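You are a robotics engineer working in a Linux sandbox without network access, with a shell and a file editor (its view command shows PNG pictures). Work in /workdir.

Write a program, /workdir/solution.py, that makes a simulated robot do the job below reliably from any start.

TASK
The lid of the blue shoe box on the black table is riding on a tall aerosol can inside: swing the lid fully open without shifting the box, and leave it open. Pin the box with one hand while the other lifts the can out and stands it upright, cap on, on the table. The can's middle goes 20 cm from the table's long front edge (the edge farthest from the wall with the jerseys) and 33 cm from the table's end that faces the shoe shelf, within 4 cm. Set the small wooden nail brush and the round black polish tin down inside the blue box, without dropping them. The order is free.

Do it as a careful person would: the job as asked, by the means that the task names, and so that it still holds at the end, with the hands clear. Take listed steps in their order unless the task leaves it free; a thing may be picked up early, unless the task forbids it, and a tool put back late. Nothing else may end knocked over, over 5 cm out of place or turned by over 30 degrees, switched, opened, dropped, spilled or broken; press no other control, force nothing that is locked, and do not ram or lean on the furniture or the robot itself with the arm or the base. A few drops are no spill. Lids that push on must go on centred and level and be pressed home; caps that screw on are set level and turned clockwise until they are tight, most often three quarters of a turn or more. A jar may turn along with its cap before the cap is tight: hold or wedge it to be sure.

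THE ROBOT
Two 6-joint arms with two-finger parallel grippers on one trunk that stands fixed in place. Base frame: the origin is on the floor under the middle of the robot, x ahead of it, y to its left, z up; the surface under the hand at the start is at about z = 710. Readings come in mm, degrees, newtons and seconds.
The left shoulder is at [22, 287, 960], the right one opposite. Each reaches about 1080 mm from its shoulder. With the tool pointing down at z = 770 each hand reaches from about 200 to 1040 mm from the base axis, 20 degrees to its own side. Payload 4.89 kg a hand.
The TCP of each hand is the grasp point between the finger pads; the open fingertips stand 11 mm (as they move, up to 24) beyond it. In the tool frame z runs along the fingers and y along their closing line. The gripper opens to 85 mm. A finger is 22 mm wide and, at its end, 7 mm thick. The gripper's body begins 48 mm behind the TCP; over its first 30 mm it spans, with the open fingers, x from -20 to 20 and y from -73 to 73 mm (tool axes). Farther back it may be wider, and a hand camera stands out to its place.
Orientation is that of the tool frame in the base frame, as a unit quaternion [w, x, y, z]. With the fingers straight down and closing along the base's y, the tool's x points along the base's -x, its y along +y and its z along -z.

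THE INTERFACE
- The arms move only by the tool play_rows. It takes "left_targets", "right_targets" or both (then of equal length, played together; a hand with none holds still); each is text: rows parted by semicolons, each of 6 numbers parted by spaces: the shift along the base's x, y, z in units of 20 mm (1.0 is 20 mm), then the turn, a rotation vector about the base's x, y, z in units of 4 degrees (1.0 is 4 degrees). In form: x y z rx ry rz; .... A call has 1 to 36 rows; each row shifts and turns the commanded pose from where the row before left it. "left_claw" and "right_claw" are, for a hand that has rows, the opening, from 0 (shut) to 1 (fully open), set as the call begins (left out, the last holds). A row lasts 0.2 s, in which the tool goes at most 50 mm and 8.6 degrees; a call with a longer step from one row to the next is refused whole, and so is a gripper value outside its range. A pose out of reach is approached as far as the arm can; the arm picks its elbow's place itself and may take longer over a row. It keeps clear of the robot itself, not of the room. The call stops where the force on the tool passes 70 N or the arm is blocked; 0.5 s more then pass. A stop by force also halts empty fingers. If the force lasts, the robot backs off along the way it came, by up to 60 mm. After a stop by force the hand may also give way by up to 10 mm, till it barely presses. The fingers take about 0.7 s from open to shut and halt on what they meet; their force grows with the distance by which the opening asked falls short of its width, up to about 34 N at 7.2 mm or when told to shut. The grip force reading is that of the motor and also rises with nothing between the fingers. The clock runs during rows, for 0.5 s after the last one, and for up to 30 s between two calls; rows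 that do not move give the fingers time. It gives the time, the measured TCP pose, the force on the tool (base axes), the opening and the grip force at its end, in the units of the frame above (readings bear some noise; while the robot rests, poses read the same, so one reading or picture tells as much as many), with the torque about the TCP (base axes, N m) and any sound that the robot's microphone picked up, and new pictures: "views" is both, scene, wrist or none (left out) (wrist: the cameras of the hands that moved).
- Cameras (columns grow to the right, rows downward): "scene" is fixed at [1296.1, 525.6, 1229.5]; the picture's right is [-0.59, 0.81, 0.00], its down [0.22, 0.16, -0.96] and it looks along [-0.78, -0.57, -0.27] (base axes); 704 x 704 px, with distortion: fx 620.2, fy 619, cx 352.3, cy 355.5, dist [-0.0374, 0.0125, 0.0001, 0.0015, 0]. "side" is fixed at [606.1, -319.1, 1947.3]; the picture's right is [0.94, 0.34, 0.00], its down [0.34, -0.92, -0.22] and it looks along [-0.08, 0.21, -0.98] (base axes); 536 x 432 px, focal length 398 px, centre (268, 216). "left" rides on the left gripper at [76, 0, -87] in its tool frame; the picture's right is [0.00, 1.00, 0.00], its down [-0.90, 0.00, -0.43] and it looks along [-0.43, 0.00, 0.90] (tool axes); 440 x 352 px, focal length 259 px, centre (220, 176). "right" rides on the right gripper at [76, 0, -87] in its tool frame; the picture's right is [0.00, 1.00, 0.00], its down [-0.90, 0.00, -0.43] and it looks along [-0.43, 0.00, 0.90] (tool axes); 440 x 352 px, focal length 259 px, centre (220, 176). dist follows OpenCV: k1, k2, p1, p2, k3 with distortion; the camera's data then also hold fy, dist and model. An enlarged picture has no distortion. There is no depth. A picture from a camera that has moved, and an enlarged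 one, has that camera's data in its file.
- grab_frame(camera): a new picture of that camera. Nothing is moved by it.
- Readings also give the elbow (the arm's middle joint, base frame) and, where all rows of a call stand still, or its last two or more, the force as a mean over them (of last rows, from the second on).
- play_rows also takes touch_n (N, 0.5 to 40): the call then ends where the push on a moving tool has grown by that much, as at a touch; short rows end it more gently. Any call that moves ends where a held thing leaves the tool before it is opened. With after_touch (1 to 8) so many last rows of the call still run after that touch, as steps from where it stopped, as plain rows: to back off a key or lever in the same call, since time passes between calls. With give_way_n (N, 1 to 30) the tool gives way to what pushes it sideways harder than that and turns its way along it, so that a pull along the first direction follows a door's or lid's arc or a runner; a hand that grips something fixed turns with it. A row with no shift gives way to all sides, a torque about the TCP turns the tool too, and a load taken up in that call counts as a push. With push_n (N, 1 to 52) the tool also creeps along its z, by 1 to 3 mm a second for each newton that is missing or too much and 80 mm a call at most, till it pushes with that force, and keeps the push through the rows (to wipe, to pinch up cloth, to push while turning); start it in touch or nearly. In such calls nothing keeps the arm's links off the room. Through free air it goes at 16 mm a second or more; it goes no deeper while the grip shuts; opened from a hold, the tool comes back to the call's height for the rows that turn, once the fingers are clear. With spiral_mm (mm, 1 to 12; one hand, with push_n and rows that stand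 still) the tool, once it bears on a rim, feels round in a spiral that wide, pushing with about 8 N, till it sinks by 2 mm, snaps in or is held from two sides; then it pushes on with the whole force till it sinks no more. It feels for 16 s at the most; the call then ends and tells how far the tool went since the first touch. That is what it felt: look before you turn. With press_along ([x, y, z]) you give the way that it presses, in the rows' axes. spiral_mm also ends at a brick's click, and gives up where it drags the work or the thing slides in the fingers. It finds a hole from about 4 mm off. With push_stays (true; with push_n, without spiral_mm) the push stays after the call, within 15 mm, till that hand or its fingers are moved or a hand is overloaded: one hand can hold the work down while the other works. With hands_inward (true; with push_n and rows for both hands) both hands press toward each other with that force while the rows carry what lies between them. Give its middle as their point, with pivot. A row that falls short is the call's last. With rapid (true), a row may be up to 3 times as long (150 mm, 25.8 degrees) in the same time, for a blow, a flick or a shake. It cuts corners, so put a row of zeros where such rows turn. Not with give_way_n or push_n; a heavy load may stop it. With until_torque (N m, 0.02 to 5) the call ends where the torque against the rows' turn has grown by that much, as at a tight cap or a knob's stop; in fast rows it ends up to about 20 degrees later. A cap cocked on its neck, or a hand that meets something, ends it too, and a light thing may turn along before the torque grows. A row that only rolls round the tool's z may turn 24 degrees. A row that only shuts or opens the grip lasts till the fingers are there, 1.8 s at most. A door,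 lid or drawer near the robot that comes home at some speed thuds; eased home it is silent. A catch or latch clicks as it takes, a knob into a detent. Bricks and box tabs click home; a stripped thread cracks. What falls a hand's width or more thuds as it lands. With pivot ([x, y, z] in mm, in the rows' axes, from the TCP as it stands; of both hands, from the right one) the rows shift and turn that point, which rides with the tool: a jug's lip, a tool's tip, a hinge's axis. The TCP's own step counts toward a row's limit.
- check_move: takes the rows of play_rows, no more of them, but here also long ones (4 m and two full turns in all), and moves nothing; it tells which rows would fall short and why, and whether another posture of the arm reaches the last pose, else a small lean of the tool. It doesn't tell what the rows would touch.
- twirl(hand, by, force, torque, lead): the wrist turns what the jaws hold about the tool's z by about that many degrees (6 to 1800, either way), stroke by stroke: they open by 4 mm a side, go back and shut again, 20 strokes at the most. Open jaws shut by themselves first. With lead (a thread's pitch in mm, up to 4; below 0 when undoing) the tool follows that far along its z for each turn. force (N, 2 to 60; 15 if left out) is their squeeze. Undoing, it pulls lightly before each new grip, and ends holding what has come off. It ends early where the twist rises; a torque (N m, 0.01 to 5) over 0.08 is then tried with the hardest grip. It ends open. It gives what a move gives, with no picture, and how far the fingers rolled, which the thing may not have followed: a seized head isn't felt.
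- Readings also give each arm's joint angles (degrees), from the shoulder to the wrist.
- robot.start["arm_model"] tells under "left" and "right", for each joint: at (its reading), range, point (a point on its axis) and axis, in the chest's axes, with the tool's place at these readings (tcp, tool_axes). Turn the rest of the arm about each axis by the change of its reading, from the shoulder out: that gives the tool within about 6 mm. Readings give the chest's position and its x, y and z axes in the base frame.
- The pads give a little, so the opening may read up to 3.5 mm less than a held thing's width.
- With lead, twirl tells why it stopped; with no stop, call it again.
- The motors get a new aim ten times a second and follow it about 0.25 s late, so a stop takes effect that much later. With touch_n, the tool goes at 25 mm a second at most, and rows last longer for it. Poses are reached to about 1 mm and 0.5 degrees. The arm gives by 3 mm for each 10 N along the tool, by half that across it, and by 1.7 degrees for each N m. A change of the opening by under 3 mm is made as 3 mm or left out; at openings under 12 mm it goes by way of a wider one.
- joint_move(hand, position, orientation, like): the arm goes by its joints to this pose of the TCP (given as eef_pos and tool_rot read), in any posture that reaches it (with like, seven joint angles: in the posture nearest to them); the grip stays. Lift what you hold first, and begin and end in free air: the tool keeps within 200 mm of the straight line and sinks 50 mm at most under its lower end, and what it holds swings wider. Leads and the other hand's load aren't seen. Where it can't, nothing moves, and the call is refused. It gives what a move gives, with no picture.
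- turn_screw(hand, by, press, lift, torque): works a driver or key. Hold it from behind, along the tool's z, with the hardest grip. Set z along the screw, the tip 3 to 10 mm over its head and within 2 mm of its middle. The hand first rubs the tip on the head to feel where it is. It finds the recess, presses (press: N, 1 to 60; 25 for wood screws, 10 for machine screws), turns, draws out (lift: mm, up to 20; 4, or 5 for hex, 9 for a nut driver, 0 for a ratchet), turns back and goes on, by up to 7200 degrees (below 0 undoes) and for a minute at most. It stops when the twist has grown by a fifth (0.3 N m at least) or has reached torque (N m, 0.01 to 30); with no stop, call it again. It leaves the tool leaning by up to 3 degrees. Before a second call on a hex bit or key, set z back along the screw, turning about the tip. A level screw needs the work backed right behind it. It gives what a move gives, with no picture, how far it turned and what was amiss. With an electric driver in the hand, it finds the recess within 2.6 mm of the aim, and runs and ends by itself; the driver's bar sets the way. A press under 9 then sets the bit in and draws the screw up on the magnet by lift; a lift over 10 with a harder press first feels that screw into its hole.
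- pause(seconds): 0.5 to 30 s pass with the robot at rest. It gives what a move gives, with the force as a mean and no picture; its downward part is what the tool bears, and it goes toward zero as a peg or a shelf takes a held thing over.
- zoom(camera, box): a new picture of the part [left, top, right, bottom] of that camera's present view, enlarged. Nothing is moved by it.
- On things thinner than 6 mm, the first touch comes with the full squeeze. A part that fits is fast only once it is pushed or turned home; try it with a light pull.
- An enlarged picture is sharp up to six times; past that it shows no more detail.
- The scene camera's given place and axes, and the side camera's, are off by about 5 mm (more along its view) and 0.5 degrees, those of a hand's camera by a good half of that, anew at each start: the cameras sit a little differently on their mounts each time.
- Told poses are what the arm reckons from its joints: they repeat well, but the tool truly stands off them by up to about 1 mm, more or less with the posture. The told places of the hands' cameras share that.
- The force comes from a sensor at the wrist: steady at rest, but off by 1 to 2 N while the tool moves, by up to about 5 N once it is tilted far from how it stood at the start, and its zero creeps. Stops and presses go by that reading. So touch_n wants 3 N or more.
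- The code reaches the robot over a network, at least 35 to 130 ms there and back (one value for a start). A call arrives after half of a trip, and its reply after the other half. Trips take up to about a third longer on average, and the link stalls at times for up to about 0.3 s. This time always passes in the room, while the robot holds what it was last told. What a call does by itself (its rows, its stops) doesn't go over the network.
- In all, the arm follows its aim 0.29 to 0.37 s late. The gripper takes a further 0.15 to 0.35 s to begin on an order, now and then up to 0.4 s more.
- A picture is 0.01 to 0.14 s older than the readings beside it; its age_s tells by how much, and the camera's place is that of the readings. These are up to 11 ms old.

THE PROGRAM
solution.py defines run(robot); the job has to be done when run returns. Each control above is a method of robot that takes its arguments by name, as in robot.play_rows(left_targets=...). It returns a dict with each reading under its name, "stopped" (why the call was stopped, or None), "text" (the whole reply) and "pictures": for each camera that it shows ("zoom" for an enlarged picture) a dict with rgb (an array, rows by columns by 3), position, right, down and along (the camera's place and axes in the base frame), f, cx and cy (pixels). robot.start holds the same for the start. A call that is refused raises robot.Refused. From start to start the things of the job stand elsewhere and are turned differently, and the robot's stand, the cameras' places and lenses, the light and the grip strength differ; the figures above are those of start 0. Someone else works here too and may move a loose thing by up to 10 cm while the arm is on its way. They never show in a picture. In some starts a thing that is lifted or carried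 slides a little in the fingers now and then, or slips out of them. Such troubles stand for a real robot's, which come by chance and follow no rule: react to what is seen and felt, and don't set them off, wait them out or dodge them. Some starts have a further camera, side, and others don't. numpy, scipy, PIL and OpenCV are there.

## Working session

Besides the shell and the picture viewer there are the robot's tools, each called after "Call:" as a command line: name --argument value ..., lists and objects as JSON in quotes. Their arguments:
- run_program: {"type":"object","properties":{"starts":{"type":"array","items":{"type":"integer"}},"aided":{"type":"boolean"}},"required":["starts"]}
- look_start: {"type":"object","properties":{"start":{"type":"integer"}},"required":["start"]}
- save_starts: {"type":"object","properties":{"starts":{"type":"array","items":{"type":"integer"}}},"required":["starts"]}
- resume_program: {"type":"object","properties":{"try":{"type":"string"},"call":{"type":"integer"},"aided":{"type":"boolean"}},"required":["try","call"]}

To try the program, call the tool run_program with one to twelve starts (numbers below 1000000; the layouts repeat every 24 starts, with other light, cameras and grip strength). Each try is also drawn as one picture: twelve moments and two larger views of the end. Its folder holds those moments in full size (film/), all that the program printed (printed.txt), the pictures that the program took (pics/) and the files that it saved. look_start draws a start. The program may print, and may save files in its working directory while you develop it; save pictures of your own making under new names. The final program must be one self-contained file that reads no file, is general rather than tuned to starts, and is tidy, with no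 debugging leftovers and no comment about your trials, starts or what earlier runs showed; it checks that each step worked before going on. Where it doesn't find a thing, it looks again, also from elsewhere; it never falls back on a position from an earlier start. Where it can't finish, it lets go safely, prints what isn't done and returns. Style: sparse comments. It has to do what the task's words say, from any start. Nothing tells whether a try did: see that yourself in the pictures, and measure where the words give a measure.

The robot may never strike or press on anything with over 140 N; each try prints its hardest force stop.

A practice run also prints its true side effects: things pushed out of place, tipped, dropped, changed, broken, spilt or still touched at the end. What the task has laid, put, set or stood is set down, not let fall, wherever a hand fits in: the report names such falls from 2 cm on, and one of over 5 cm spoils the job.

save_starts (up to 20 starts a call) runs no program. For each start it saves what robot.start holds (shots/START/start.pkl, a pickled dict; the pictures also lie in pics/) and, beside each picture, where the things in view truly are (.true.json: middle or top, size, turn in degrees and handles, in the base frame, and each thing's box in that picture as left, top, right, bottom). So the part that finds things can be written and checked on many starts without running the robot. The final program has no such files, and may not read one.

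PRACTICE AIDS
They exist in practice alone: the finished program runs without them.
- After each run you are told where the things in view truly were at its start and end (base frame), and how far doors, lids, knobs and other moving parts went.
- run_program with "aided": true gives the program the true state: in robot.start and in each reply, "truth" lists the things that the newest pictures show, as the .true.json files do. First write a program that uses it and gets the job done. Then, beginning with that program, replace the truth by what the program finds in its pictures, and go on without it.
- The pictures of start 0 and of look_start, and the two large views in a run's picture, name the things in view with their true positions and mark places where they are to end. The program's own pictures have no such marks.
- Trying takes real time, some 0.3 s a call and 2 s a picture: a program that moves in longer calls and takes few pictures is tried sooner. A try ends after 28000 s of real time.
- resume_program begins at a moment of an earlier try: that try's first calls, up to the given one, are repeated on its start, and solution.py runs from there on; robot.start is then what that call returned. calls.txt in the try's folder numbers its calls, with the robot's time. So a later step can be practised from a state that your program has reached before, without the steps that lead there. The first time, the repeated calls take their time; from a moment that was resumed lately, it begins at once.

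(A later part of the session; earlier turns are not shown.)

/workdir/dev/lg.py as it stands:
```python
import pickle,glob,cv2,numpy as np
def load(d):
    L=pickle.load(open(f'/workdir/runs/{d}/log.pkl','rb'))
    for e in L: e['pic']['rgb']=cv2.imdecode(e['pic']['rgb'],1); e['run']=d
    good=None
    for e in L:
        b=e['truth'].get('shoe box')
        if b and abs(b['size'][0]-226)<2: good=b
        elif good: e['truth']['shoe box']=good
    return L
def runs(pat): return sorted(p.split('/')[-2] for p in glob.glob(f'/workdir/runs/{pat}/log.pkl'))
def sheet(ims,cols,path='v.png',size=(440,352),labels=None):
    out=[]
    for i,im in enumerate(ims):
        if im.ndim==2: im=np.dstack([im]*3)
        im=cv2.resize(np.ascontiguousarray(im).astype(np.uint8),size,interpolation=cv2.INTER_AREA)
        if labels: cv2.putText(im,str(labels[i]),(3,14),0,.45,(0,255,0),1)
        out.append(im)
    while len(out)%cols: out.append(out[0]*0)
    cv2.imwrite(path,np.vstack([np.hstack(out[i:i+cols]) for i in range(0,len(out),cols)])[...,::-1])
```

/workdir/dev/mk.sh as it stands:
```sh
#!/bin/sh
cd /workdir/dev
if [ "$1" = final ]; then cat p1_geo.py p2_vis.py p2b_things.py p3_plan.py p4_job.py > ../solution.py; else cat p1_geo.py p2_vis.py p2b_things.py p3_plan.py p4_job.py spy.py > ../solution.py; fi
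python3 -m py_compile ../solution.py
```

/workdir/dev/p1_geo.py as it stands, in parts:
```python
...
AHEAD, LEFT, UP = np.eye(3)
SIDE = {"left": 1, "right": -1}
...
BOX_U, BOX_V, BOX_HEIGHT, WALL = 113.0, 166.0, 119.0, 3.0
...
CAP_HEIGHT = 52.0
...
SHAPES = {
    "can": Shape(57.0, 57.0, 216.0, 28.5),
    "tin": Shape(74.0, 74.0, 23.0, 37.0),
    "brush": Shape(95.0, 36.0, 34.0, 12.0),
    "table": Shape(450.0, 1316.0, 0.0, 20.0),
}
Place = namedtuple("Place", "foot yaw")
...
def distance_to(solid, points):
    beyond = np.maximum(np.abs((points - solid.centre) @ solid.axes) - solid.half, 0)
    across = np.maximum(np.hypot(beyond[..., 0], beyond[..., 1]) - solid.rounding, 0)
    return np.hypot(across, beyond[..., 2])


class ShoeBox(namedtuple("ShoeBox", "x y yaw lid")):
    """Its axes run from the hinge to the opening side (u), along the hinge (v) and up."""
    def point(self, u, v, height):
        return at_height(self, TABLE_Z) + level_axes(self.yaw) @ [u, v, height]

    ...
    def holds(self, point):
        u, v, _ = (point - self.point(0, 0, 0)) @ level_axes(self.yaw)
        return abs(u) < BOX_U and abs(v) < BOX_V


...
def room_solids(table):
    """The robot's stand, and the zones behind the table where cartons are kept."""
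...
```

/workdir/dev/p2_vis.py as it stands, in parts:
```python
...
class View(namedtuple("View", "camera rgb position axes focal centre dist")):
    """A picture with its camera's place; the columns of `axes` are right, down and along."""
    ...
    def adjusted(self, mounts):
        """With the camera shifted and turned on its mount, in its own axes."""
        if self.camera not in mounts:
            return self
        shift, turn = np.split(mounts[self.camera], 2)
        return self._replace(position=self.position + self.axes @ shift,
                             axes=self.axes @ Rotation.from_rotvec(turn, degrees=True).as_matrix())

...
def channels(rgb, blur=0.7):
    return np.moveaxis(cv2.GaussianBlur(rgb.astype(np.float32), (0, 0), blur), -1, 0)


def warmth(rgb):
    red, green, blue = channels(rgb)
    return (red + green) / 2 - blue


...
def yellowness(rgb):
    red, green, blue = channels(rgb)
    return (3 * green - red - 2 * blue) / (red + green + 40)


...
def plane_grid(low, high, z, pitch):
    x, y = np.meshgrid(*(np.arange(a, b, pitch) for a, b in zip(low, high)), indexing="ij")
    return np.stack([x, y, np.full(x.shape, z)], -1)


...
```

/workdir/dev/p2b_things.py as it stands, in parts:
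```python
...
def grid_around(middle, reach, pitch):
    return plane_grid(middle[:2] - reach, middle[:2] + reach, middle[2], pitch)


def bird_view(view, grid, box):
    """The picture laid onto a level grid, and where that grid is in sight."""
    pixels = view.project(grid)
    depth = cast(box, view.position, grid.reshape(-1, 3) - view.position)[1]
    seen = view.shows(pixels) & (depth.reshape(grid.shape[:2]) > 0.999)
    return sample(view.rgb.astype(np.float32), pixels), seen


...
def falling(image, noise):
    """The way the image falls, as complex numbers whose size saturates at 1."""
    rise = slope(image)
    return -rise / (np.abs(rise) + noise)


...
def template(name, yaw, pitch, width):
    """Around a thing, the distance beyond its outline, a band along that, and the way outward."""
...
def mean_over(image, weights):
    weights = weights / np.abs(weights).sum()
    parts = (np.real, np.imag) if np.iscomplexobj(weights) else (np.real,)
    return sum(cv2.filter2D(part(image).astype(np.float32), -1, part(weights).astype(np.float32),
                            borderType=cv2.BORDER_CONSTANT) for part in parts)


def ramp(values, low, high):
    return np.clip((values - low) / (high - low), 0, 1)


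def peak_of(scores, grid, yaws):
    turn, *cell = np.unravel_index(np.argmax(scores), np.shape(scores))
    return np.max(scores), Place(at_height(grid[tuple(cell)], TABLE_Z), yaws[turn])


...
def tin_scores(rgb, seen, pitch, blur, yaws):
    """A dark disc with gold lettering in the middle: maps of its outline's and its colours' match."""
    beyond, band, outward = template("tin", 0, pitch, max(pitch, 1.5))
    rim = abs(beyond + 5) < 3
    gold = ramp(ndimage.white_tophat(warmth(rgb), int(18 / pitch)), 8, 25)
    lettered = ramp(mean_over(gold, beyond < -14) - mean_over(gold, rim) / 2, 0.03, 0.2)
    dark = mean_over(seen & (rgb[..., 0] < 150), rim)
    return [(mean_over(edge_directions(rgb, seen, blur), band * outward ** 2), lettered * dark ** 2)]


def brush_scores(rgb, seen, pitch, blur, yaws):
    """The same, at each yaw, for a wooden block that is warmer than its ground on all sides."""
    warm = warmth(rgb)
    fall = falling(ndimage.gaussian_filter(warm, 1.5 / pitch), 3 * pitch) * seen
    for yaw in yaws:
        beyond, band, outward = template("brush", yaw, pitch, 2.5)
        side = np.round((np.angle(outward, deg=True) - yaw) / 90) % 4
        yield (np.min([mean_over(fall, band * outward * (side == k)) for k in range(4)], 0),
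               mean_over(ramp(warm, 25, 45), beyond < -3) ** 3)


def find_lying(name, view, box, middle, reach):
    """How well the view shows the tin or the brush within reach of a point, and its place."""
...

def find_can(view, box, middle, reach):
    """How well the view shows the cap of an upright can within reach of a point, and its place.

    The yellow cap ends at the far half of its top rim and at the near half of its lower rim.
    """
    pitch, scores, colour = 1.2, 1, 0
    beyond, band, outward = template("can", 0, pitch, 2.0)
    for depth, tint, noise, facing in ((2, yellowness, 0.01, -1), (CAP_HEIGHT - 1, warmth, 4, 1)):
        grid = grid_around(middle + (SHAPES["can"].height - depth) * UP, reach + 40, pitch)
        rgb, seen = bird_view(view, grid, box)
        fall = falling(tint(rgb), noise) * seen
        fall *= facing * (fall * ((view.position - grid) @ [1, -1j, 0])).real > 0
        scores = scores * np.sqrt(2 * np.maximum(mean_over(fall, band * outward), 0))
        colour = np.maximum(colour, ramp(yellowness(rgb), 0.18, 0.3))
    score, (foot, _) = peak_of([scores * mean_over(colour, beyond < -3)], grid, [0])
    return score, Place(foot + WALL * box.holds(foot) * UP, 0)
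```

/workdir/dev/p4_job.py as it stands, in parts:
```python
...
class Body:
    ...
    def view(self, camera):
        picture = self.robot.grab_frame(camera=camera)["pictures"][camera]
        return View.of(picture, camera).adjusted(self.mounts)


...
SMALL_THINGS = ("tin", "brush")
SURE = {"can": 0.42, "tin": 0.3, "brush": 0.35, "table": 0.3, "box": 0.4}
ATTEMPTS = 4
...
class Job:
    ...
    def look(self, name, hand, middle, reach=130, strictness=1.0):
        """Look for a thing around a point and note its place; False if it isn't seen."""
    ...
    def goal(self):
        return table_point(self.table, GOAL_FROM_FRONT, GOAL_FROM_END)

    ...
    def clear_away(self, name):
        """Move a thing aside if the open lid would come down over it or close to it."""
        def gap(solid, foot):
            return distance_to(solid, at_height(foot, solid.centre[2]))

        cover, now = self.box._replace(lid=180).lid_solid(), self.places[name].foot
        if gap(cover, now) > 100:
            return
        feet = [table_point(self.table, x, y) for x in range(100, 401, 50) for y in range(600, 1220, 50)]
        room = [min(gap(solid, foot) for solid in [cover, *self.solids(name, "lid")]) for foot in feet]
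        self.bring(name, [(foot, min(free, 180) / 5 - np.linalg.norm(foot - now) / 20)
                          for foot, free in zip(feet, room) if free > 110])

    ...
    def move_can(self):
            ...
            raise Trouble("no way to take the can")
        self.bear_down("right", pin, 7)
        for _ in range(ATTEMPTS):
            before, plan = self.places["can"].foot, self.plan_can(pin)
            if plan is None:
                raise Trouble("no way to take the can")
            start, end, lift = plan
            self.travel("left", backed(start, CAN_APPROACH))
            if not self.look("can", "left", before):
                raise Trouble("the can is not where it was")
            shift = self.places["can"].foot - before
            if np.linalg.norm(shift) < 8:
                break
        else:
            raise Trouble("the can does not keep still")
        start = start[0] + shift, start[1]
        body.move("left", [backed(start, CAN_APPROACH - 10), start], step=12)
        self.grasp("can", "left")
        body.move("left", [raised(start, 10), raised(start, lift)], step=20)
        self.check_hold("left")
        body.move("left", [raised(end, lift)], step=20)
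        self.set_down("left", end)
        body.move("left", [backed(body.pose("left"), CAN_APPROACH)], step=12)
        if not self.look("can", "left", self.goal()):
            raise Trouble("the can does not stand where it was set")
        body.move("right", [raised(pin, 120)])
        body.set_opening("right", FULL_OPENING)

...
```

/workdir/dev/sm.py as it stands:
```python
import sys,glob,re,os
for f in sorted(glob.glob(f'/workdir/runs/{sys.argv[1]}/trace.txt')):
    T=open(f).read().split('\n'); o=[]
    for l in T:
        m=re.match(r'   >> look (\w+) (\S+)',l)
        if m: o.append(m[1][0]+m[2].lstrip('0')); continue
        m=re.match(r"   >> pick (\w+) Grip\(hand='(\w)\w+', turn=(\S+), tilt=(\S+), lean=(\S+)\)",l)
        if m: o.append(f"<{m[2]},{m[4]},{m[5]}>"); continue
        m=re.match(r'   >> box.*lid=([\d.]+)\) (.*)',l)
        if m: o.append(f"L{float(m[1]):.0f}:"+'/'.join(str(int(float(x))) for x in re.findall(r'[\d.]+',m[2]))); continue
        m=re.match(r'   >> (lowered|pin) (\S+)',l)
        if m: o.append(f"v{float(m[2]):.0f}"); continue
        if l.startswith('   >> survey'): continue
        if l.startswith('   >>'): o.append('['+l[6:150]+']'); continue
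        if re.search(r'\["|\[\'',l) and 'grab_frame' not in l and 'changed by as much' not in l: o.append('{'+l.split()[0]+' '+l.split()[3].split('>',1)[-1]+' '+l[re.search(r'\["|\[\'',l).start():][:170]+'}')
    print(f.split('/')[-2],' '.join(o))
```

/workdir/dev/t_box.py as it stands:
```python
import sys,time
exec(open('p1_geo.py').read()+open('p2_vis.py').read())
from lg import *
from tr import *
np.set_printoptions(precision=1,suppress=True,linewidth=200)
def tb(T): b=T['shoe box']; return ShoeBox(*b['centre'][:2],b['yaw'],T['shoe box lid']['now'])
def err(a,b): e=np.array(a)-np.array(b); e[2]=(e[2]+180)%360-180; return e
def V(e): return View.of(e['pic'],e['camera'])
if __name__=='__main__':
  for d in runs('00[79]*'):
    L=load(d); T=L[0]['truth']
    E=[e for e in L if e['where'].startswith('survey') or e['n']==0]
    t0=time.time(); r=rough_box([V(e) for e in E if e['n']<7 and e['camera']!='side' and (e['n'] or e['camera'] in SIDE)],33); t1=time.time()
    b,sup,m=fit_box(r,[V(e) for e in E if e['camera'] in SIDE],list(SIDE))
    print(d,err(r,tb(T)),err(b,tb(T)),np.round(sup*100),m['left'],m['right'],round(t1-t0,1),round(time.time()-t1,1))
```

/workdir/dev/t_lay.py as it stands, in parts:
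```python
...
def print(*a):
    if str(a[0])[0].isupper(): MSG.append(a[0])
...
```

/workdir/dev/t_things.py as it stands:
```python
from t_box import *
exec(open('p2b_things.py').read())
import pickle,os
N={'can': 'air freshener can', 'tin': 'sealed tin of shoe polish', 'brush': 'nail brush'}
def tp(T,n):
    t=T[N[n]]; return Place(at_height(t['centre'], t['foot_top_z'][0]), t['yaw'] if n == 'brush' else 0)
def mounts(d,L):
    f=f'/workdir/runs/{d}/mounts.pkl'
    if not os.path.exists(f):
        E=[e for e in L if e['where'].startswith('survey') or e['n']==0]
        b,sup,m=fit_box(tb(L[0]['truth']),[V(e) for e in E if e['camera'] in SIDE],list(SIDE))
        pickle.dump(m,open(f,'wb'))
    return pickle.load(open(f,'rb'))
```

```bash
cd /workdir; python3 dev/sm.py '022_*' | sed 's/<r,0,0> //g; s/\[swing [a-z]* 161.0\] //' | cut -c10-260
```

```text
7206 t.84 b.55 L33:88/88/86/87 L166:78/79/80/79 c.78 v-1 c.63 v0 c.63 t.9 t.71 t.63 t.86 t.83 t.56 v1 t.86 b.55 b.74 b.73 b.71 v0 b.52 L166:79/79/82/80 c.64
7217 t.65 b.55 t.52 t.56 t.51 t.71 t.35 v-0 t.67 L33:80/77/78/42 L165:71/70/72/71 c.88 v-2 c.63 v0 c.74 t.68 t.5 t.71 t.38 v-0 t.87 b.54 b.66 b.65 b.65 v0 b.55 L165:77/70/76/71 c.75
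7228 t.84 b.53 t.85 t.55 t.72 t.7 t.39 v1 t.8 L33:85/75/88/58 L165:89/80/88/77 c.84 v-2 c.55 v-0 c.59 t.84 t.78 t.62 t.36 v-0 t.85 b.55 b.69 b.66 b.59 v-1 b.55 L165:92/79/90/77 c.41 c.08 c.36 c.02 c.01 c.36 c.37 c.45
7232 t.6 b.37 L33:85/88/86/90 L167:85/80/84/80 c.82 v-1 c.67 v-1 c.49 t.35 t.82 t.75 t.61 v0 t.87 b.41 b.71 b.64 b.65 v0 b.53 L167:86/78/86/79 c.18 c.0 c.09 c.03 c.03 c.1 c.17 c.24 c.0 c.01 c.01 c.05 c.01 c.02 c.14 c.05 c.18 c.04 c.14 c.03 [Drawing ba
7236 t.74 b.49 L33:82/76/82/75 L167:80/79/80/79 c.85 v-1 c.59 v1 c.43 t.83 t.86 t.13 t.81 t.85 t.76 t.5 v0 t.86 b.48 b.7 b.72 b.61 v1 b.49 L167:83/78/82/80 c.42 c.2 c.01 c.0 c.0 c.43
7244 t.82 b.5 <r,0,-16> b.62 b.63 b.62 v-0 b.71 L33:91/93/91/92 L167:95/63/95/63 c.77 v-1 c.71 v0 c.62 t.85 t.83 t.68 t.38 v1 t.81 b.66 b.69 b.59 b.7 b.67 b.65 v-0 b.54 L167:96/64/96/65 c.54
7250 t.84 b.58 <r,0,-8> b.69 b.44 b.7 b.71 b.63 v-0 b.76 L33:94/90/93/88 L166:95/66/95/69 c.78 v-1 c.65 v-0 c.51 t.87 t.86 t.73 t.53 v0 t.61 b.67 b.74 b.73 b.7 v0 b.6 L166:95/61/95/67 c.11 c.07 c.13 c.05 c.05 c.24 c.18 c.56
7266 t.76 b.49 L33:65/60/64/48 L165:83/75/83/76 c.78 v-1 c.6 v0 c.61 t.85 t.71 t.75 t.84 t.78 t.55 v0 t.6 b.53 <r,0,24> b.68 b.69 b.64 v0 b.57 L165:82/75/81/75 c.57
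7277 t.78 b.61 L33:75/88/68/53 L165:80/77/80/82 c.83 v-1 c.69 v1 c.71 t.82 t.79 t.74 t.41 v0 t.8 b.6 b.72 b.72 b.63 v0 b.53 L165:80/76/80/81 c.74
7287 t.78 b.47 L33:88/89/88/66 L165:79/82/79/84 c.89 v-1 c.65 v1 c.6 t.78 t.78 t.73 t.42 v0 t.84 b.47 b.71 b.68 b.63 v0 b.46 L166:80/82/80/85 c.6
7291 t.82 b.46 t.82 t.77 t.52 v1 t.83 L33:82/60/84/57 L165:81/77/82/77 c.9 v-2 c.59 v-0 c.51 t.79 t.83 t.71 t.52 v1 t.85 b.45 b.71 b.71 b.68 v-0 b.54 L165:90/78/90/78 c.16 c.13 c.09 c.02 c.02 c.21 c.18 c.26 c.0 c.01 c.0 c.02 c.02 c.08 c.16 c.08 c.24 c
7299 t.72 b.51 L33:85/87/86/40 L167:80/81/79/79 c.63 v-1 c.54 v0 c.51 t.82 t.8 t.69 t.39 v1 t.8 b.52 b.74 b.71 b.69 v0 b.53 L167:76/81/77/79 c.33 c.07 c.16 c.07 c.1 c.03 c.34 c.28 c.36 c.0 c.02 c.01 c.06 c.09 c.09 c.34 c.03 c.41 c.1 c.24 c.08 [Drawing
```

```bash
cd /workdir/dev; cat > /tmp/a.py <<'E'
import sys; sys.path.insert(0,'/workdir/dev')
from lg import *
sel=[]
for r in ('022_start7232','022_start7291','022_start7236'):
    L=load(r)
    c=[e for e in L if 'move_can' in e['where']][:3]+[e for e in L if e['where'].endswith('inspect>look')]
    sel+=c
L=load('022_start7217'); sel+=[e for e in L if 'still_there' in e['where']][:4]
sheet([e['pic']['rgb'] for e in sel],4,'/workdir/dev/v.png',size=(400,320),labels=[e['run'][-4:]+':'+str(e['n']) for e in sel])
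E
python3 /tmp/a.py; grep -m6 "look tin" ../runs/022_start7217/trace.txt; grep -m2 "'tin'" ../runs/022_start7217/trace.txt | cut -c1-250
```

```text
   >> look tin 0.65 Place(foot=array([ 706.9, -295.3,  710. ]), yaw=0)
   >> look tin 0.52 Place(foot=array([ 706.2, -294. ,  710. ]), yaw=0)
   >> look tin 0.56 Place(foot=array([ 679.6, -375.3,  710. ]), yaw=0)
   >> look tin 0.51 Place(foot=array([ 677.6, -384. ,  710. ]), yaw=0)
   >> look tin 0.71 Place(foot=array([ 676.9, -383.3,  710. ]), yaw=0)
   >> look tin 0.35 Place(foot=array([ 676.9, -383.3,  710. ]), yaw=0)
0 t=0.0 start  r [436.2, -186.2, 1251.5] F[0.0, 0.0, 0.0] w85.2  {'can': ((653, 96, 810), 152, 0), 'tin': ((707, -294, 721), 62, 0), 'brush': ((796, -281, 727), 81, 0), 'box': ((622, 39, 769), 62, 0), 'lid': 33.3}
24 t=58.0 play_rows work>see_to>open_lid>clear_away>bring>pick>close_in r [706.8, -294.3, 778.5] F[-0.2, 0.3, -0.1] w85.2  {'tin': ((685, -363, 722), 58, 0)}
```

View /workdir/dev/v.png

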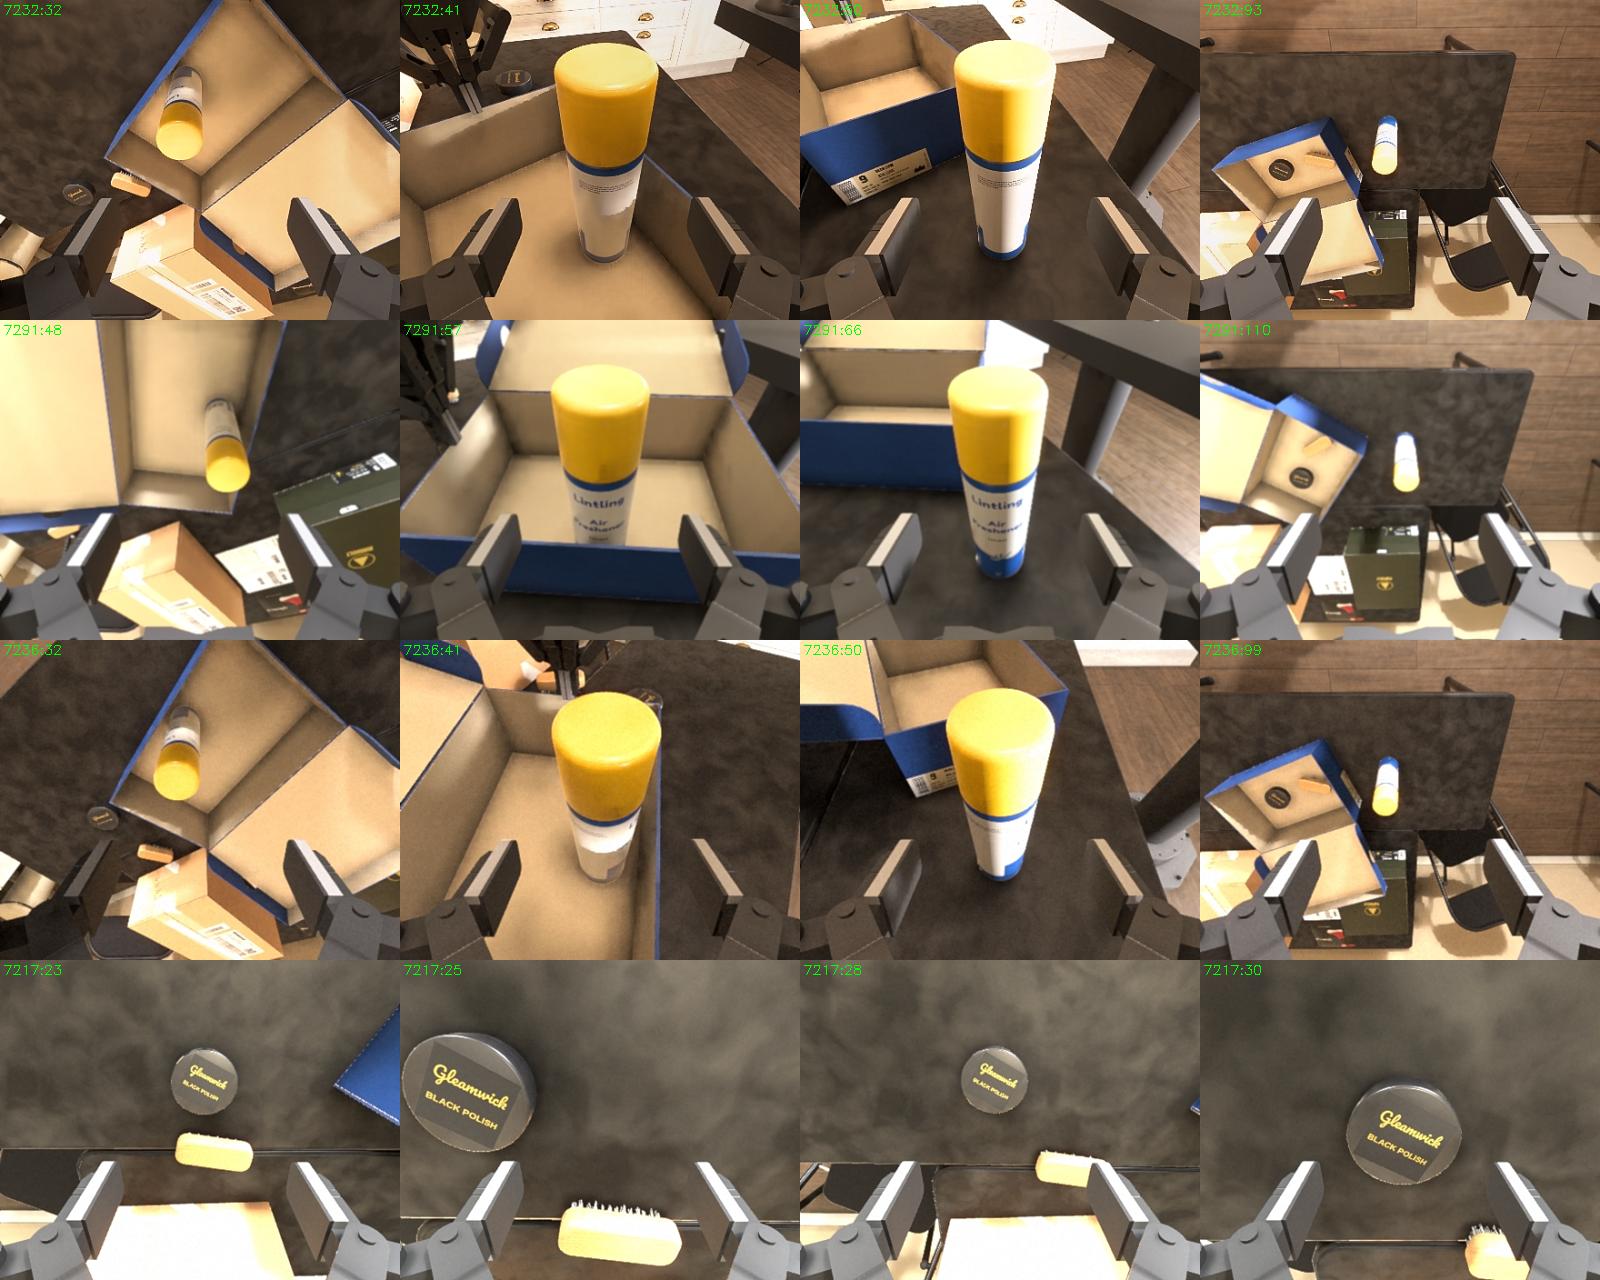

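```bash
cd /workdir/dev; pkill -f t_lay.py; wc -l /tmp/l2.txt; grep -v '\[\]$' /tmp/l2.txt | cut -c1-250; cat > mkset.py <<'E'
from t_things import *
D=[]
for d in runs('01[01]_*')+runs('016_*')+runs('02[2-9]_*'):
    L=load(d)
    if 'black table' not in L[0]['truth']: continue
    m=mounts(d,L); t=L[0]['truth']['black table']['centre']; table=Place(np.array([t[0]-656+225,t[1],710.]),0); seen=set()
    for e in L:
        if e['zoom'] or e['camera'] not in SIDE or not e['where'].endswith('look'): continue
        key=(e['camera'],e['where'][-30:],*np.round(np.array(e['pic']['position'])/15),*np.round(tp(e['truth'],'tin').foot/20))
        if key in seen: continue
        seen.add(key)
        b=tb(e['truth']); b=b._replace(lid=33.3 if 'open_lid' in e['where'] else 165)
        D.append(dict(id=d.split('start')[1]+':'+str(e['n']),where=e['where'],v=tuple(V(e).adjusted(m)),box=tuple(b),table=tuple(table),**{n:tuple(tp(e['truth'],n)) for n in N}))
pickle.dump(D,open('/tmp/set.pkl','wb')); print(len(D))
E
python3 mkset.py
cat > t_can2.py <<'E'
from t_things import *
import sys
D=pickle.load(open('/tmp/set.pkl','rb'))
def parts(view,box,middle,reach):
    pitch=1.2; beyond, band, outward = template("can", 0, pitch, 2.0); P={}
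    for k,depth,facing in (('top',2,-1),('low',CAP_HEIGHT-1,1)):
        grid = grid_around(middle + (SHAPES["can"].height - depth) * UP, reach + 40, pitch)
        rgb, seen = bird_view(view, grid, box)
        r,g,b=channels(rgb)
        for n,im,noise in (('y',yellowness(rgb),.01),('w',warmth(rgb),4),('r',r,4),('m',r+g-b,6),('yb',yellowness(rgb)+0.3*ramp(g,235,252),.01)):
            fall=falling(im,noise)*seen
            fall *= facing * (fall * ((view.position - grid) @ [1, -1j, 0])).real > 0
            P[k+n]=np.sqrt(2*np.maximum(mean_over(fall,band*outward),0))
        P[k+'c']=ramp(yellowness(rgb),.18,.3); P[k+'cb']=ramp(yellowness(rgb)+0.3*ramp(g,235,252),.18,.3)
    for c in ('c','cb'): P[c]=mean_over(np.maximum(P.pop('top'+c),P.pop('low'+c)),beyond<-3)
    return P,grid
VAR={'old':('topy','loww','c'),'a':('topyb','loww','cb'),'b':('topyb','lowm','cb'),'c':('topm','lowm','cb'),'d':('topy','lowm','cb'),'e':('topyb','lowr','cb')}
R={k:{} for k in VAR}
for e in D:
    w=e['where']
    if not ('move_can' in w or w.endswith('inspect>look') or w=='look'): continue
    v=View(*e['v']); b=ShoeBox(*e['box']); p=e['can'][0]
    g=plane_grid(p[:2]-30,p[:2]+30,p[2]+210,3); vis=bird_view(v,g,b)[1].mean()
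    kind='side' if v.position[2]<1100 else 'inbox' if b.holds(p) else 'rest' if v.position[2]>1300 else 'near'
    P,grid=parts(v,b,p,130 if kind=='side' else 300)
    d=np.linalg.norm(grid[...,:2]-p[:2],axis=-1); gg=grid.copy(); gg[...,2]=710
    free=np.min([distance_to(s,gg) for s in room_solids(Place(*e['table']))],0)>10
    for k,ks in VAR.items():
        s=np.prod([P[x] for x in ks],0)
        i=np.argmax(s*(d<15))
        if vis>.95: R[k].setdefault(kind,[]).append((s.flat[i],d.flat[i],(s*(d>15)*free).max(),e['id']))
        R[k].setdefault('false',[]).append((-(s*(d>60)*free).max(),0,0,e['id']))
for k in VAR:
    for kind,r in sorted(R[k].items()):
        r.sort(); print(k,kind,len(r),' '.join(f'{x[0]:.2f}' for x in r[:4]),r[0][3],'med %.2f'%r[len(r)//2][0],'err %.1f/%.1f'%(np.median([x[1] for x in r]),max(x[1] for x in r)),'margin %.2f'%min(x[0]-x[2] for x in r))
E
time python3 t_can2.py
```

```text
500 /tmp/l2.txt
766
old false 247 -0.30 -0.30 -0.26 -0.25 7217:62 med -0.06 err 0.0/0.0 margin -0.30
old inbox 41 0.43 0.62 0.62 0.63 21:42 med 0.82 err 2.0/4.7 margin 0.22
old near 13 0.13 0.14 0.18 0.18 7291:146 med 0.26 err 2.0/3.3 margin 0.07
old rest 48 0.06 0.09 0.10 0.12 7250:125 med 0.58 err 3.5/10.2 margin -0.19
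old side 80 0.43 0.45 0.47 0.51 7236:50 med 0.65 err 1.8/5.4 margin 0.20
a false 247 -0.36 -0.36 -0.34 -0.33 21:44 med -0.08 err 0.0/0.0 margin -0.36
a inbox 41 0.48 0.63 0.64 0.70 21:42 med 0.83 err 2.0/4.7 margin 0.27
a near 13 0.14 0.18 0.32 0.44 7232:129 med 0.59 err 1.8/3.2 margin 0.00
a rest 48 0.26 0.29 0.30 0.36 7291:110 med 0.64 err 3.2/8.5 margin -0.04
a side 80 0.47 0.53 0.54 0.58 7236:50 med 0.66 err 2.2/6.4 margin 0.19
b false 247 -0.44 -0.42 -0.40 -0.39 4803:32 med -0.11 err 0.0/0.0 margin -0.44
b inbox 41 0.50 0.55 0.56 0.60 0:46 med 0.76 err 1.8/3.4 margin 0.20
b near 13 0.16 0.22 0.64 0.65 7232:129 med 0.68 err 1.1/3.3 margin 0.11
b rest 48 0.41 0.46 0.47 0.48 7291:110 med 0.75 err 2.7/5.9 margin 0.10
b side 80 0.38 0.41 0.43 0.43 5:41 med 0.66 err 2.3/6.6 margin 0.08
c false 247 -0.43 -0.43 -0.42 -0.38 2:58 med -0.11 err 0.0/0.0 margin -0.43
c inbox 41 0.52 0.59 0.61 0.62 21:42 med 0.79 err 1.8/4.1 margin 0.11
c near 13 0.18 0.28 0.65 0.71 7232:129 med 0.75 err 1.8/2.8 margin 0.12
c rest 48 0.56 0.64 0.64 0.67 7291:110 med 0.83 err 0.9/2.9 margin 0.23
c side 80 0.41 0.45 0.47 0.50 17:56 med 0.68 err 1.9/6.6 margin 0.05
d false 247 -0.38 -0.34 -0.34 -0.34 7299:32 med -0.10 err 0.0/0.0 margin -0.38
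d inbox 41 0.50 0.50 0.56 0.58 7:31 med 0.73 err 1.8/3.4 margin 0.20
d near 13 0.16 0.22 0.42 0.47 7232:129 med 0.58 err 2.0/3.3 margin 0.04
d rest 48 0.36 0.37 0.40 0.42 7291:110 med 0.69 err 3.2/5.9 margin 0.07
d side 80 0.36 0.37 0.39 0.40 17:56 med 0.62 err 2.0/6.6 margin 0.04
e false 247 -0.42 -0.41 -0.40 -0.38 4803:32 med -0.11 err 0.0/0.0 margin -0.42
e inbox 41 0.32 0.33 0.35 0.36 4820:50 med 0.67 err 1.1/3.8 margin -0.02
e near 13 0.17 0.24 0.60 0.65 7232:129 med 0.71 err 1.1/3.8 margin 0.09
e rest 48 0.52 0.52 0.52 0.53 7228:124 med 0.73 err 2.6/4.7 margin 0.16
e side 80 0.30 0.32 0.35 0.35 5:41 med 0.61 err 2.0/6.6 margin -0.02
real	1m59.106s
user	2m31.654s
sys	0m2.138s
```

```bash
cd /workdir/dev; python3 - <<'E'
t=open('t_can2.py').read()
t=t.replace("    return P,grid","""    for k in ('top','low'):
        P[k+'max3']=np.max([P[k+x] for x in 'ywm'],0); P[k+'mean3']=np.sqrt(np.mean([P[k+x]**2 for x in 'ywm'],0))
    P['either']=np.maximum(P['topy']*P['loww']*P['c'],P['topm']*P['lowm']*P['cb'])
    P['topmax']=np.maximum(P['topy'],P['topm']); P['lowmax']=np.maximum(P['loww'],P['lowm'])
    P['eitherr']=np.maximum(P['topy']*P['loww']*P['c'],P['topr']*P['lowr']*P['cb'])
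    P['topmaxr']=np.maximum(P['topy'],P['topr']); P['lowmaxr']=np.maximum(P['loww'],P['lowr'])
    return P,grid""")
i=t.index('VAR={'); k=t.index('\n',i)
t=t[:i]+"VAR={'either':('either',),'max':('topmax','lowmax','cb'),'maxr':('topmaxr','lowmaxr','cb'),'mean3':('topmean3','lowmean3','cb'),'eitherr':('eitherr',)}"+t[k:]
open('t_can2.py','w').write(t)
E
python3 t_can2.py
```

```text
either false 247 -0.43 -0.43 -0.42 -0.38 2:58 med -0.11 err 0.0/0.0 margin -0.43
either inbox 41 0.52 0.66 0.69 0.74 21:42 med 0.84 err 1.8/4.1 margin 0.29
either near 13 0.18 0.28 0.65 0.71 7232:129 med 0.75 err 1.8/2.8 margin 0.12
either rest 48 0.56 0.64 0.64 0.67 7291:110 med 0.83 err 0.9/2.9 margin 0.23
either side 80 0.47 0.53 0.57 0.57 17:56 med 0.71 err 1.9/6.6 margin 0.12
max false 247 -0.43 -0.43 -0.42 -0.38 2:58 med -0.12 err 0.0/0.0 margin -0.43
max inbox 41 0.58 0.74 0.77 0.78 21:42 med 0.89 err 1.8/4.1 margin 0.28
max near 13 0.18 0.28 0.65 0.72 7232:129 med 0.75 err 2.2/2.9 margin 0.12
max rest 48 0.56 0.64 0.64 0.67 7291:110 med 0.83 err 0.9/2.9 margin 0.23
max side 80 0.52 0.53 0.61 0.62 17:56 med 0.71 err 1.8/6.6 margin 0.17
maxr false 247 -0.45 -0.44 -0.43 -0.41 2:58 med -0.13 err 0.0/0.0 margin -0.45
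maxr inbox 41 0.67 0.70 0.77 0.78 21:42 med 0.86 err 1.8/4.1 margin 0.25
maxr near 13 0.21 0.32 0.71 0.77 7232:129 med 0.85 err 1.1/2.8 margin 0.13
maxr rest 48 0.76 0.77 0.77 0.78 7250:125 med 0.89 err 0.9/2.0 margin 0.37
maxr side 80 0.47 0.56 0.58 0.59 17:56 med 0.70 err 1.9/6.6 margin 0.09
mean3 false 247 -0.31 -0.30 -0.29 -0.29 7217:62 med -0.07 err 0.0/0.0 margin -0.31
mean3 inbox 41 0.49 0.63 0.68 0.69 21:42 med 0.81 err 1.1/3.6 margin 0.28
mean3 near 13 0.15 0.20 0.38 0.48 7232:129 med 0.52 err 0.9/2.8 margin 0.11
mean3 rest 48 0.27 0.31 0.31 0.38 7291:110 med 0.66 err 2.0/4.7 margin 0.08
mean3 side 80 0.41 0.45 0.52 0.53 17:56 med 0.66 err 2.0/6.6 margin 0.12
eitherr false 247 -0.45 -0.44 -0.43 -0.41 2:58 med -0.12 err 0.0/0.0 margin -0.45
eitherr inbox 41 0.62 0.64 0.64 0.64 7:31 med 0.84 err 1.8/4.1 margin 0.25
eitherr near 13 0.21 0.32 0.71 0.77 7232:129 med 0.85 err 1.1/2.8 margin 0.13
eitherr rest 48 0.76 0.77 0.77 0.78 7250:125 med 0.88 err 0.9/2.0 margin 0.37
eitherr side 80 0.47 0.54 0.54 0.56 17:56 med 0.68 err 1.8/6.4 margin 0.09
```

```bash
cd /workdir/dev; python3 - <<'E'
t=open('p2b_things.py').read()
i=t.index('def find_can(')
t=t[:i]+'''def find_can(view, box, middle, reach):
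    """How well the view shows the cap of an upright can within reach of a point, and its place.

    The cap, yellow or bleached by the light, ends at the far half of its top rim and at the
    near half of its lower rim.
    """
    pitch, scores, colour = 1.2, 1, 0
    beyond, band, outward = template("can", 0, pitch, 2.0)
    for depth, tint, noise, facing in ((2, yellowness, 0.01, -1), (CAP_HEIGHT - 1, warmth, 4, 1)):
        grid = grid_around(middle + (SHAPES["can"].height - depth) * UP, reach + 40, pitch)
        rgb, seen = bird_view(view, grid, box)
        red, green, blue = channels(rgb)
        half = facing * seen * ((view.position - grid) @ [1, -1j, 0])
        rims = [mean_over(fall * ((fall * half).real > 0), band * outward)
                for fall in (falling(tint(rgb), noise), falling(red + green - blue, 6))]
        scores = scores * np.sqrt(2 * np.max(rims, 0, initial=0))
        colour = np.maximum(colour, ramp(yellowness(rgb) + 0.3 * ramp(green, 235, 252), 0.18, 0.3))
    score, (foot, _) = peak_of([scores * mean_over(colour, beyond < -3)], grid, [0])
    return score, Place(foot + WALL * box.holds(foot) * UP, 0)
'''
t=t.replace('dark = mean_over(seen & (rgb[..., 0] < 150), rim)','dark = mean_over(seen * ramp(rgb[..., 0], 200, 150), rim)')
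open('p2b_things.py','w').write(t)
E
cat > t_flat2.py <<'E'
from t_things import *
import sys
D=pickle.load(open('/tmp/set.pkl','rb')); name=sys.argv[1]; R={}
for e in D:
    w=e['where']
    if 'move_can' in w or 'inspect' in w or w=='look': continue
    if not e['id'].startswith('72') and hash(e['id'])%3: continue
    v0=View(*e['v']); b=ShoeBox(*e['box']); p=e[name][0]
    if p[2]>715: continue
    g=plane_grid(p[:2]-48,p[:2]+48,p[2]+25,3); vis=bird_view(v0,g,b)[1].mean()
    h=v0.position[2]-710
    kind='inbox' if b.holds(p) else 'rest' if h>500 else 'hover' if h>230 else 'poised' if h>140 else 'around'
    for gain in (0.75,1,1.3):
        v=v0._replace(rgb=np.clip(v0.rgb*float(gain),0,255).astype(np.uint8))
        if vis>.97 and (kind!='inbox' or w.endswith('bring>look')):
            s,q=find_lying(name,v,b,p,130); R.setdefault((kind,gain),[]).append((s,np.linalg.norm((q.foot-p)[:2]),e['id']))
        if h>500 and np.linalg.norm(b.point(0,0,0)-p)>300 and gain==1:
            s,q=find_lying(name,v,b,b.point(0,0,0),220)
            if np.linalg.norm(q.foot-p)>60 and all(distance_to(x,q.foot)>10 for x in room_solids(Place(*e['table']))): R.setdefault(('false',1),[]).append((-s,0,e['id']))
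for k,r in sorted(R.items()):
    r.sort(); print(name,k,len(r),' '.join(f'{x[0]:.2f}({x[2]})' for x in r[:3]),'med %.2f'%r[len(r)//2][0],'err %.1f/%.1f'%(np.median([x[1] for x in r]),max(x[1] for x in r)),max(r,key=lambda x:x[1])[2])
E
export OMP_NUM_THREADS=1 PYTHONHASHSEED=0; python3 t_flat2.py tin > /tmp/ft.txt & timeout 560 python3 t_flat2.py brush; wait; cat /tmp/ft.txt
```

```text
brush ('false', 1) 42 -0.24(7277:72) -0.22(12:72) -0.22(12:20) med -0.06 err 0.0/0.0 7277:72
brush ('hover', 0.75) 43 0.38(7287:57) 0.40(10:58) 0.43(18:60) med 0.64 err 2.7/6.3 12:58
brush ('hover', 1) 43 0.43(7287:57) 0.49(7236:61) 0.49(7236:57) med 0.70 err 2.7/6.3 12:58
brush ('hover', 1.3) 43 0.13(7217:23) 0.43(7287:57) 0.46(7217:95) med 0.67 err 2.8/6.4 7232:74
brush ('inbox', 0.75) 23 0.39(7287:89) 0.41(4821:96) 0.41(7236:95) med 0.47 err 2.0/3.0 4820:107
brush ('inbox', 1) 23 0.46(7287:89) 0.48(4821:96) 0.48(7236:95) med 0.53 err 1.8/3.3 4820:107
brush ('inbox', 1.3) 23 0.44(21:100) 0.52(7287:89) 0.53(17:103) med 0.57 err 1.5/3.6 17:103
brush ('poised', 0.75) 26 0.39(7250:26) 0.50(7244:95) 0.52(7244:100) med 0.65 err 1.5/6.0 7250:26
brush ('poised', 1) 26 0.44(7250:26) 0.58(7244:95) 0.63(18:79) med 0.71 err 1.7/6.0 7250:26
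brush ('poised', 1.3) 26 0.33(7217:98) 0.58(7232:77) 0.60(4820:26) med 0.66 err 2.4/6.5 4820:26
brush ('rest', 0.75) 61 0.30(7232:20) 0.30(7232:55) 0.34(10:56) med 0.44 err 6.7/9.6 7217:20
brush ('rest', 1) 61 0.36(7232:20) 0.37(7232:55) 0.41(7232:72) med 0.51 err 6.7/10.2 7217:20
brush ('rest', 1.3) 61 0.06(7217:20) 0.35(7266:20) 0.37(7299:72) med 0.56 err 5.7/126.7 7232:72
tin ('around', 0.75) 1 0.66(13:60) med 0.66 err 1.4/1.4 13:60
tin ('around', 1) 1 0.66(13:60) med 0.66 err 1.4/1.4 13:60
tin ('around', 1.3) 1 0.66(13:60) med 0.66 err 1.4/1.4 13:60
tin ('false', 1) 39 -0.06(4814:20) -0.05(7277:55) -0.05(7250:20) med -0.01 err 0.0/0.0 4814:20
tin ('hover', 0.75) 43 0.76(4801:59) 0.77(6:63) 0.78(13:58) med 0.84 err 1.4/3.9 7228:28
tin ('hover', 1) 43 0.62(7217:78) 0.62(7217:28) 0.63(7217:23) med 0.83 err 1.4/3.9 7228:28
tin ('hover', 1.3) 43 0.24(7217:78) 0.28(7217:28) 0.34(7217:23) med 0.75 err 1.3/3.9 7228:28
tin ('inbox', 0.75) 24 0.69(13:70) 0.75(18:72) 0.76(7244:88) med 0.84 err 1.5/3.7 7228:91
tin ('inbox', 1) 24 0.66(7266:76) 0.70(13:70) 0.70(7250:93) med 0.83 err 1.5/4.3 7228:91
tin ('inbox', 1.3) 24 0.53(7266:76) 0.55(7250:93) 0.64(18:72) med 0.81 err 1.5/4.3 7228:91
tin ('poised', 0.75) 20 0.67(16:60) 0.68(7299:59) 0.70(7244:77) med 0.73 err 1.5/4.9 4821:60
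tin ('poised', 1) 20 0.67(16:60) 0.68(7299:59) 0.70(7244:77) med 0.73 err 1.5/4.9 4821:60
tin ('poised', 1.3) 20 0.52(7217:30) 0.66(16:60) 0.67(7217:80) med 0.73 err 1.5/4.9 4821:60
tin ('rest', 0.75) 41 0.09(7232:55) 0.29(7232:20) 0.32(12:20) med 0.60 err 2.4/5.5 4821:56
tin ('rest', 1) 41 0.36(7232:55) 0.60(7232:20) 0.68(12:20) med 0.80 err 2.4/5.5 4821:56
tin ('rest', 1.3) 41 0.23(7217:20) 0.38(7217:76) 0.65(7232:55) med 0.79 err 2.4/5.5 4821:56
```

```bash
cd /workdir/dev; cp p2b_things.py p2b_v2.bak; python3 - <<'E'
t=open('p2b_things.py').read()
t=t.replace("    warm = warmth(rgb)\n","    warm = np.maximum(warmth(rgb), 60 * bleached(rgb) - 10)\n")
t=t.replace("0.3 * ramp(green, 235, 252)","0.3 * bleached(rgb)")
t=t.replace('''def peak_of(''','''def bleached(rgb):
    return ramp(channels(rgb)[1], 235, 252)


def peak_of(''')
open('p2b_things.py','w').write(t)
E
export OMP_NUM_THREADS=1 PYTHONHASHSEED=0; sed -i 's/for gain in (0.75,1,1.3)/for gain in (1,1.3,1.6)/' t_flat2.py; timeout 560 python3 t_flat2.py brush
```

```text
brush ('false', 1) 42 -0.24(7277:72) -0.22(12:72) -0.22(12:20) med -0.06 err 0.0/0.0 7277:72
brush ('hover', 1) 43 0.43(7287:57) 0.49(7236:61) 0.49(7236:57) med 0.70 err 2.7/6.3 12:58
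brush ('hover', 1.3) 43 0.22(7217:23) 0.43(7287:57) 0.47(7236:57) med 0.67 err 2.8/6.7 7266:58
brush ('hover', 1.6) 43 0.17(7266:58) 0.17(7217:23) 0.26(4801:23) med 0.59 err 3.5/36.1 7266:58
brush ('inbox', 1) 23 0.46(7287:89) 0.48(4821:96) 0.48(7236:95) med 0.53 err 1.8/3.3 4820:107
brush ('inbox', 1.3) 23 0.44(21:100) 0.52(7287:89) 0.53(17:103) med 0.57 err 1.5/3.6 17:103
brush ('inbox', 1.6) 23 0.34(7217:110) 0.39(21:100) 0.46(7250:112) med 0.52 err 1.8/6.6 7217:110
brush ('poised', 1) 26 0.44(7250:26) 0.58(7244:95) 0.63(18:79) med 0.71 err 1.7/6.0 7250:26
brush ('poised', 1.3) 26 0.50(7217:98) 0.61(18:79) 0.61(4820:26) med 0.68 err 2.2/5.9 7250:26
brush ('poised', 1.6) 26 0.48(7217:98) 0.51(7206:82) 0.53(4800:99) med 0.61 err 3.0/6.9 7250:26
brush ('rest', 1) 61 0.30(7217:20) 0.36(7232:20) 0.37(7232:55) med 0.51 err 6.7/12.0 7217:20
brush ('rest', 1.3) 61 0.13(7217:20) 0.34(7299:72) 0.35(7266:20) med 0.53 err 6.0/125.3 7232:72
brush ('rest', 1.6) 61 0.09(7217:20) 0.15(7206:20) 0.15(4807:72) med 0.41 err 8.5/123.8 8:72
```

```bash
cd /workdir/dev; cp p2b_things.py p2b_bleached.bak; cp p2b_v2.bak p2b_things.py; python3 - <<'E'
j=open('p4_job.py').read()
j=j.replace('"can": 0.42','"can": 0.45')
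j=j.replace('self.look("can", "left", self.goal())','self.look("can", "left", self.goal(), strictness=0.75)')
j=j.replace('self.look("can", "left", before)','self.look("can", "left", before, strictness=0.75)')
open('p4_job.py','w').write(j)
E
./mk.sh; sed -i 's/if gap(cover, now) > 100:/if False:/; s/min(free, 180) \/ 5 - np.linalg.norm(foot - now) \/ 20/free/' ../solution.py
```

```text
(no output)
```

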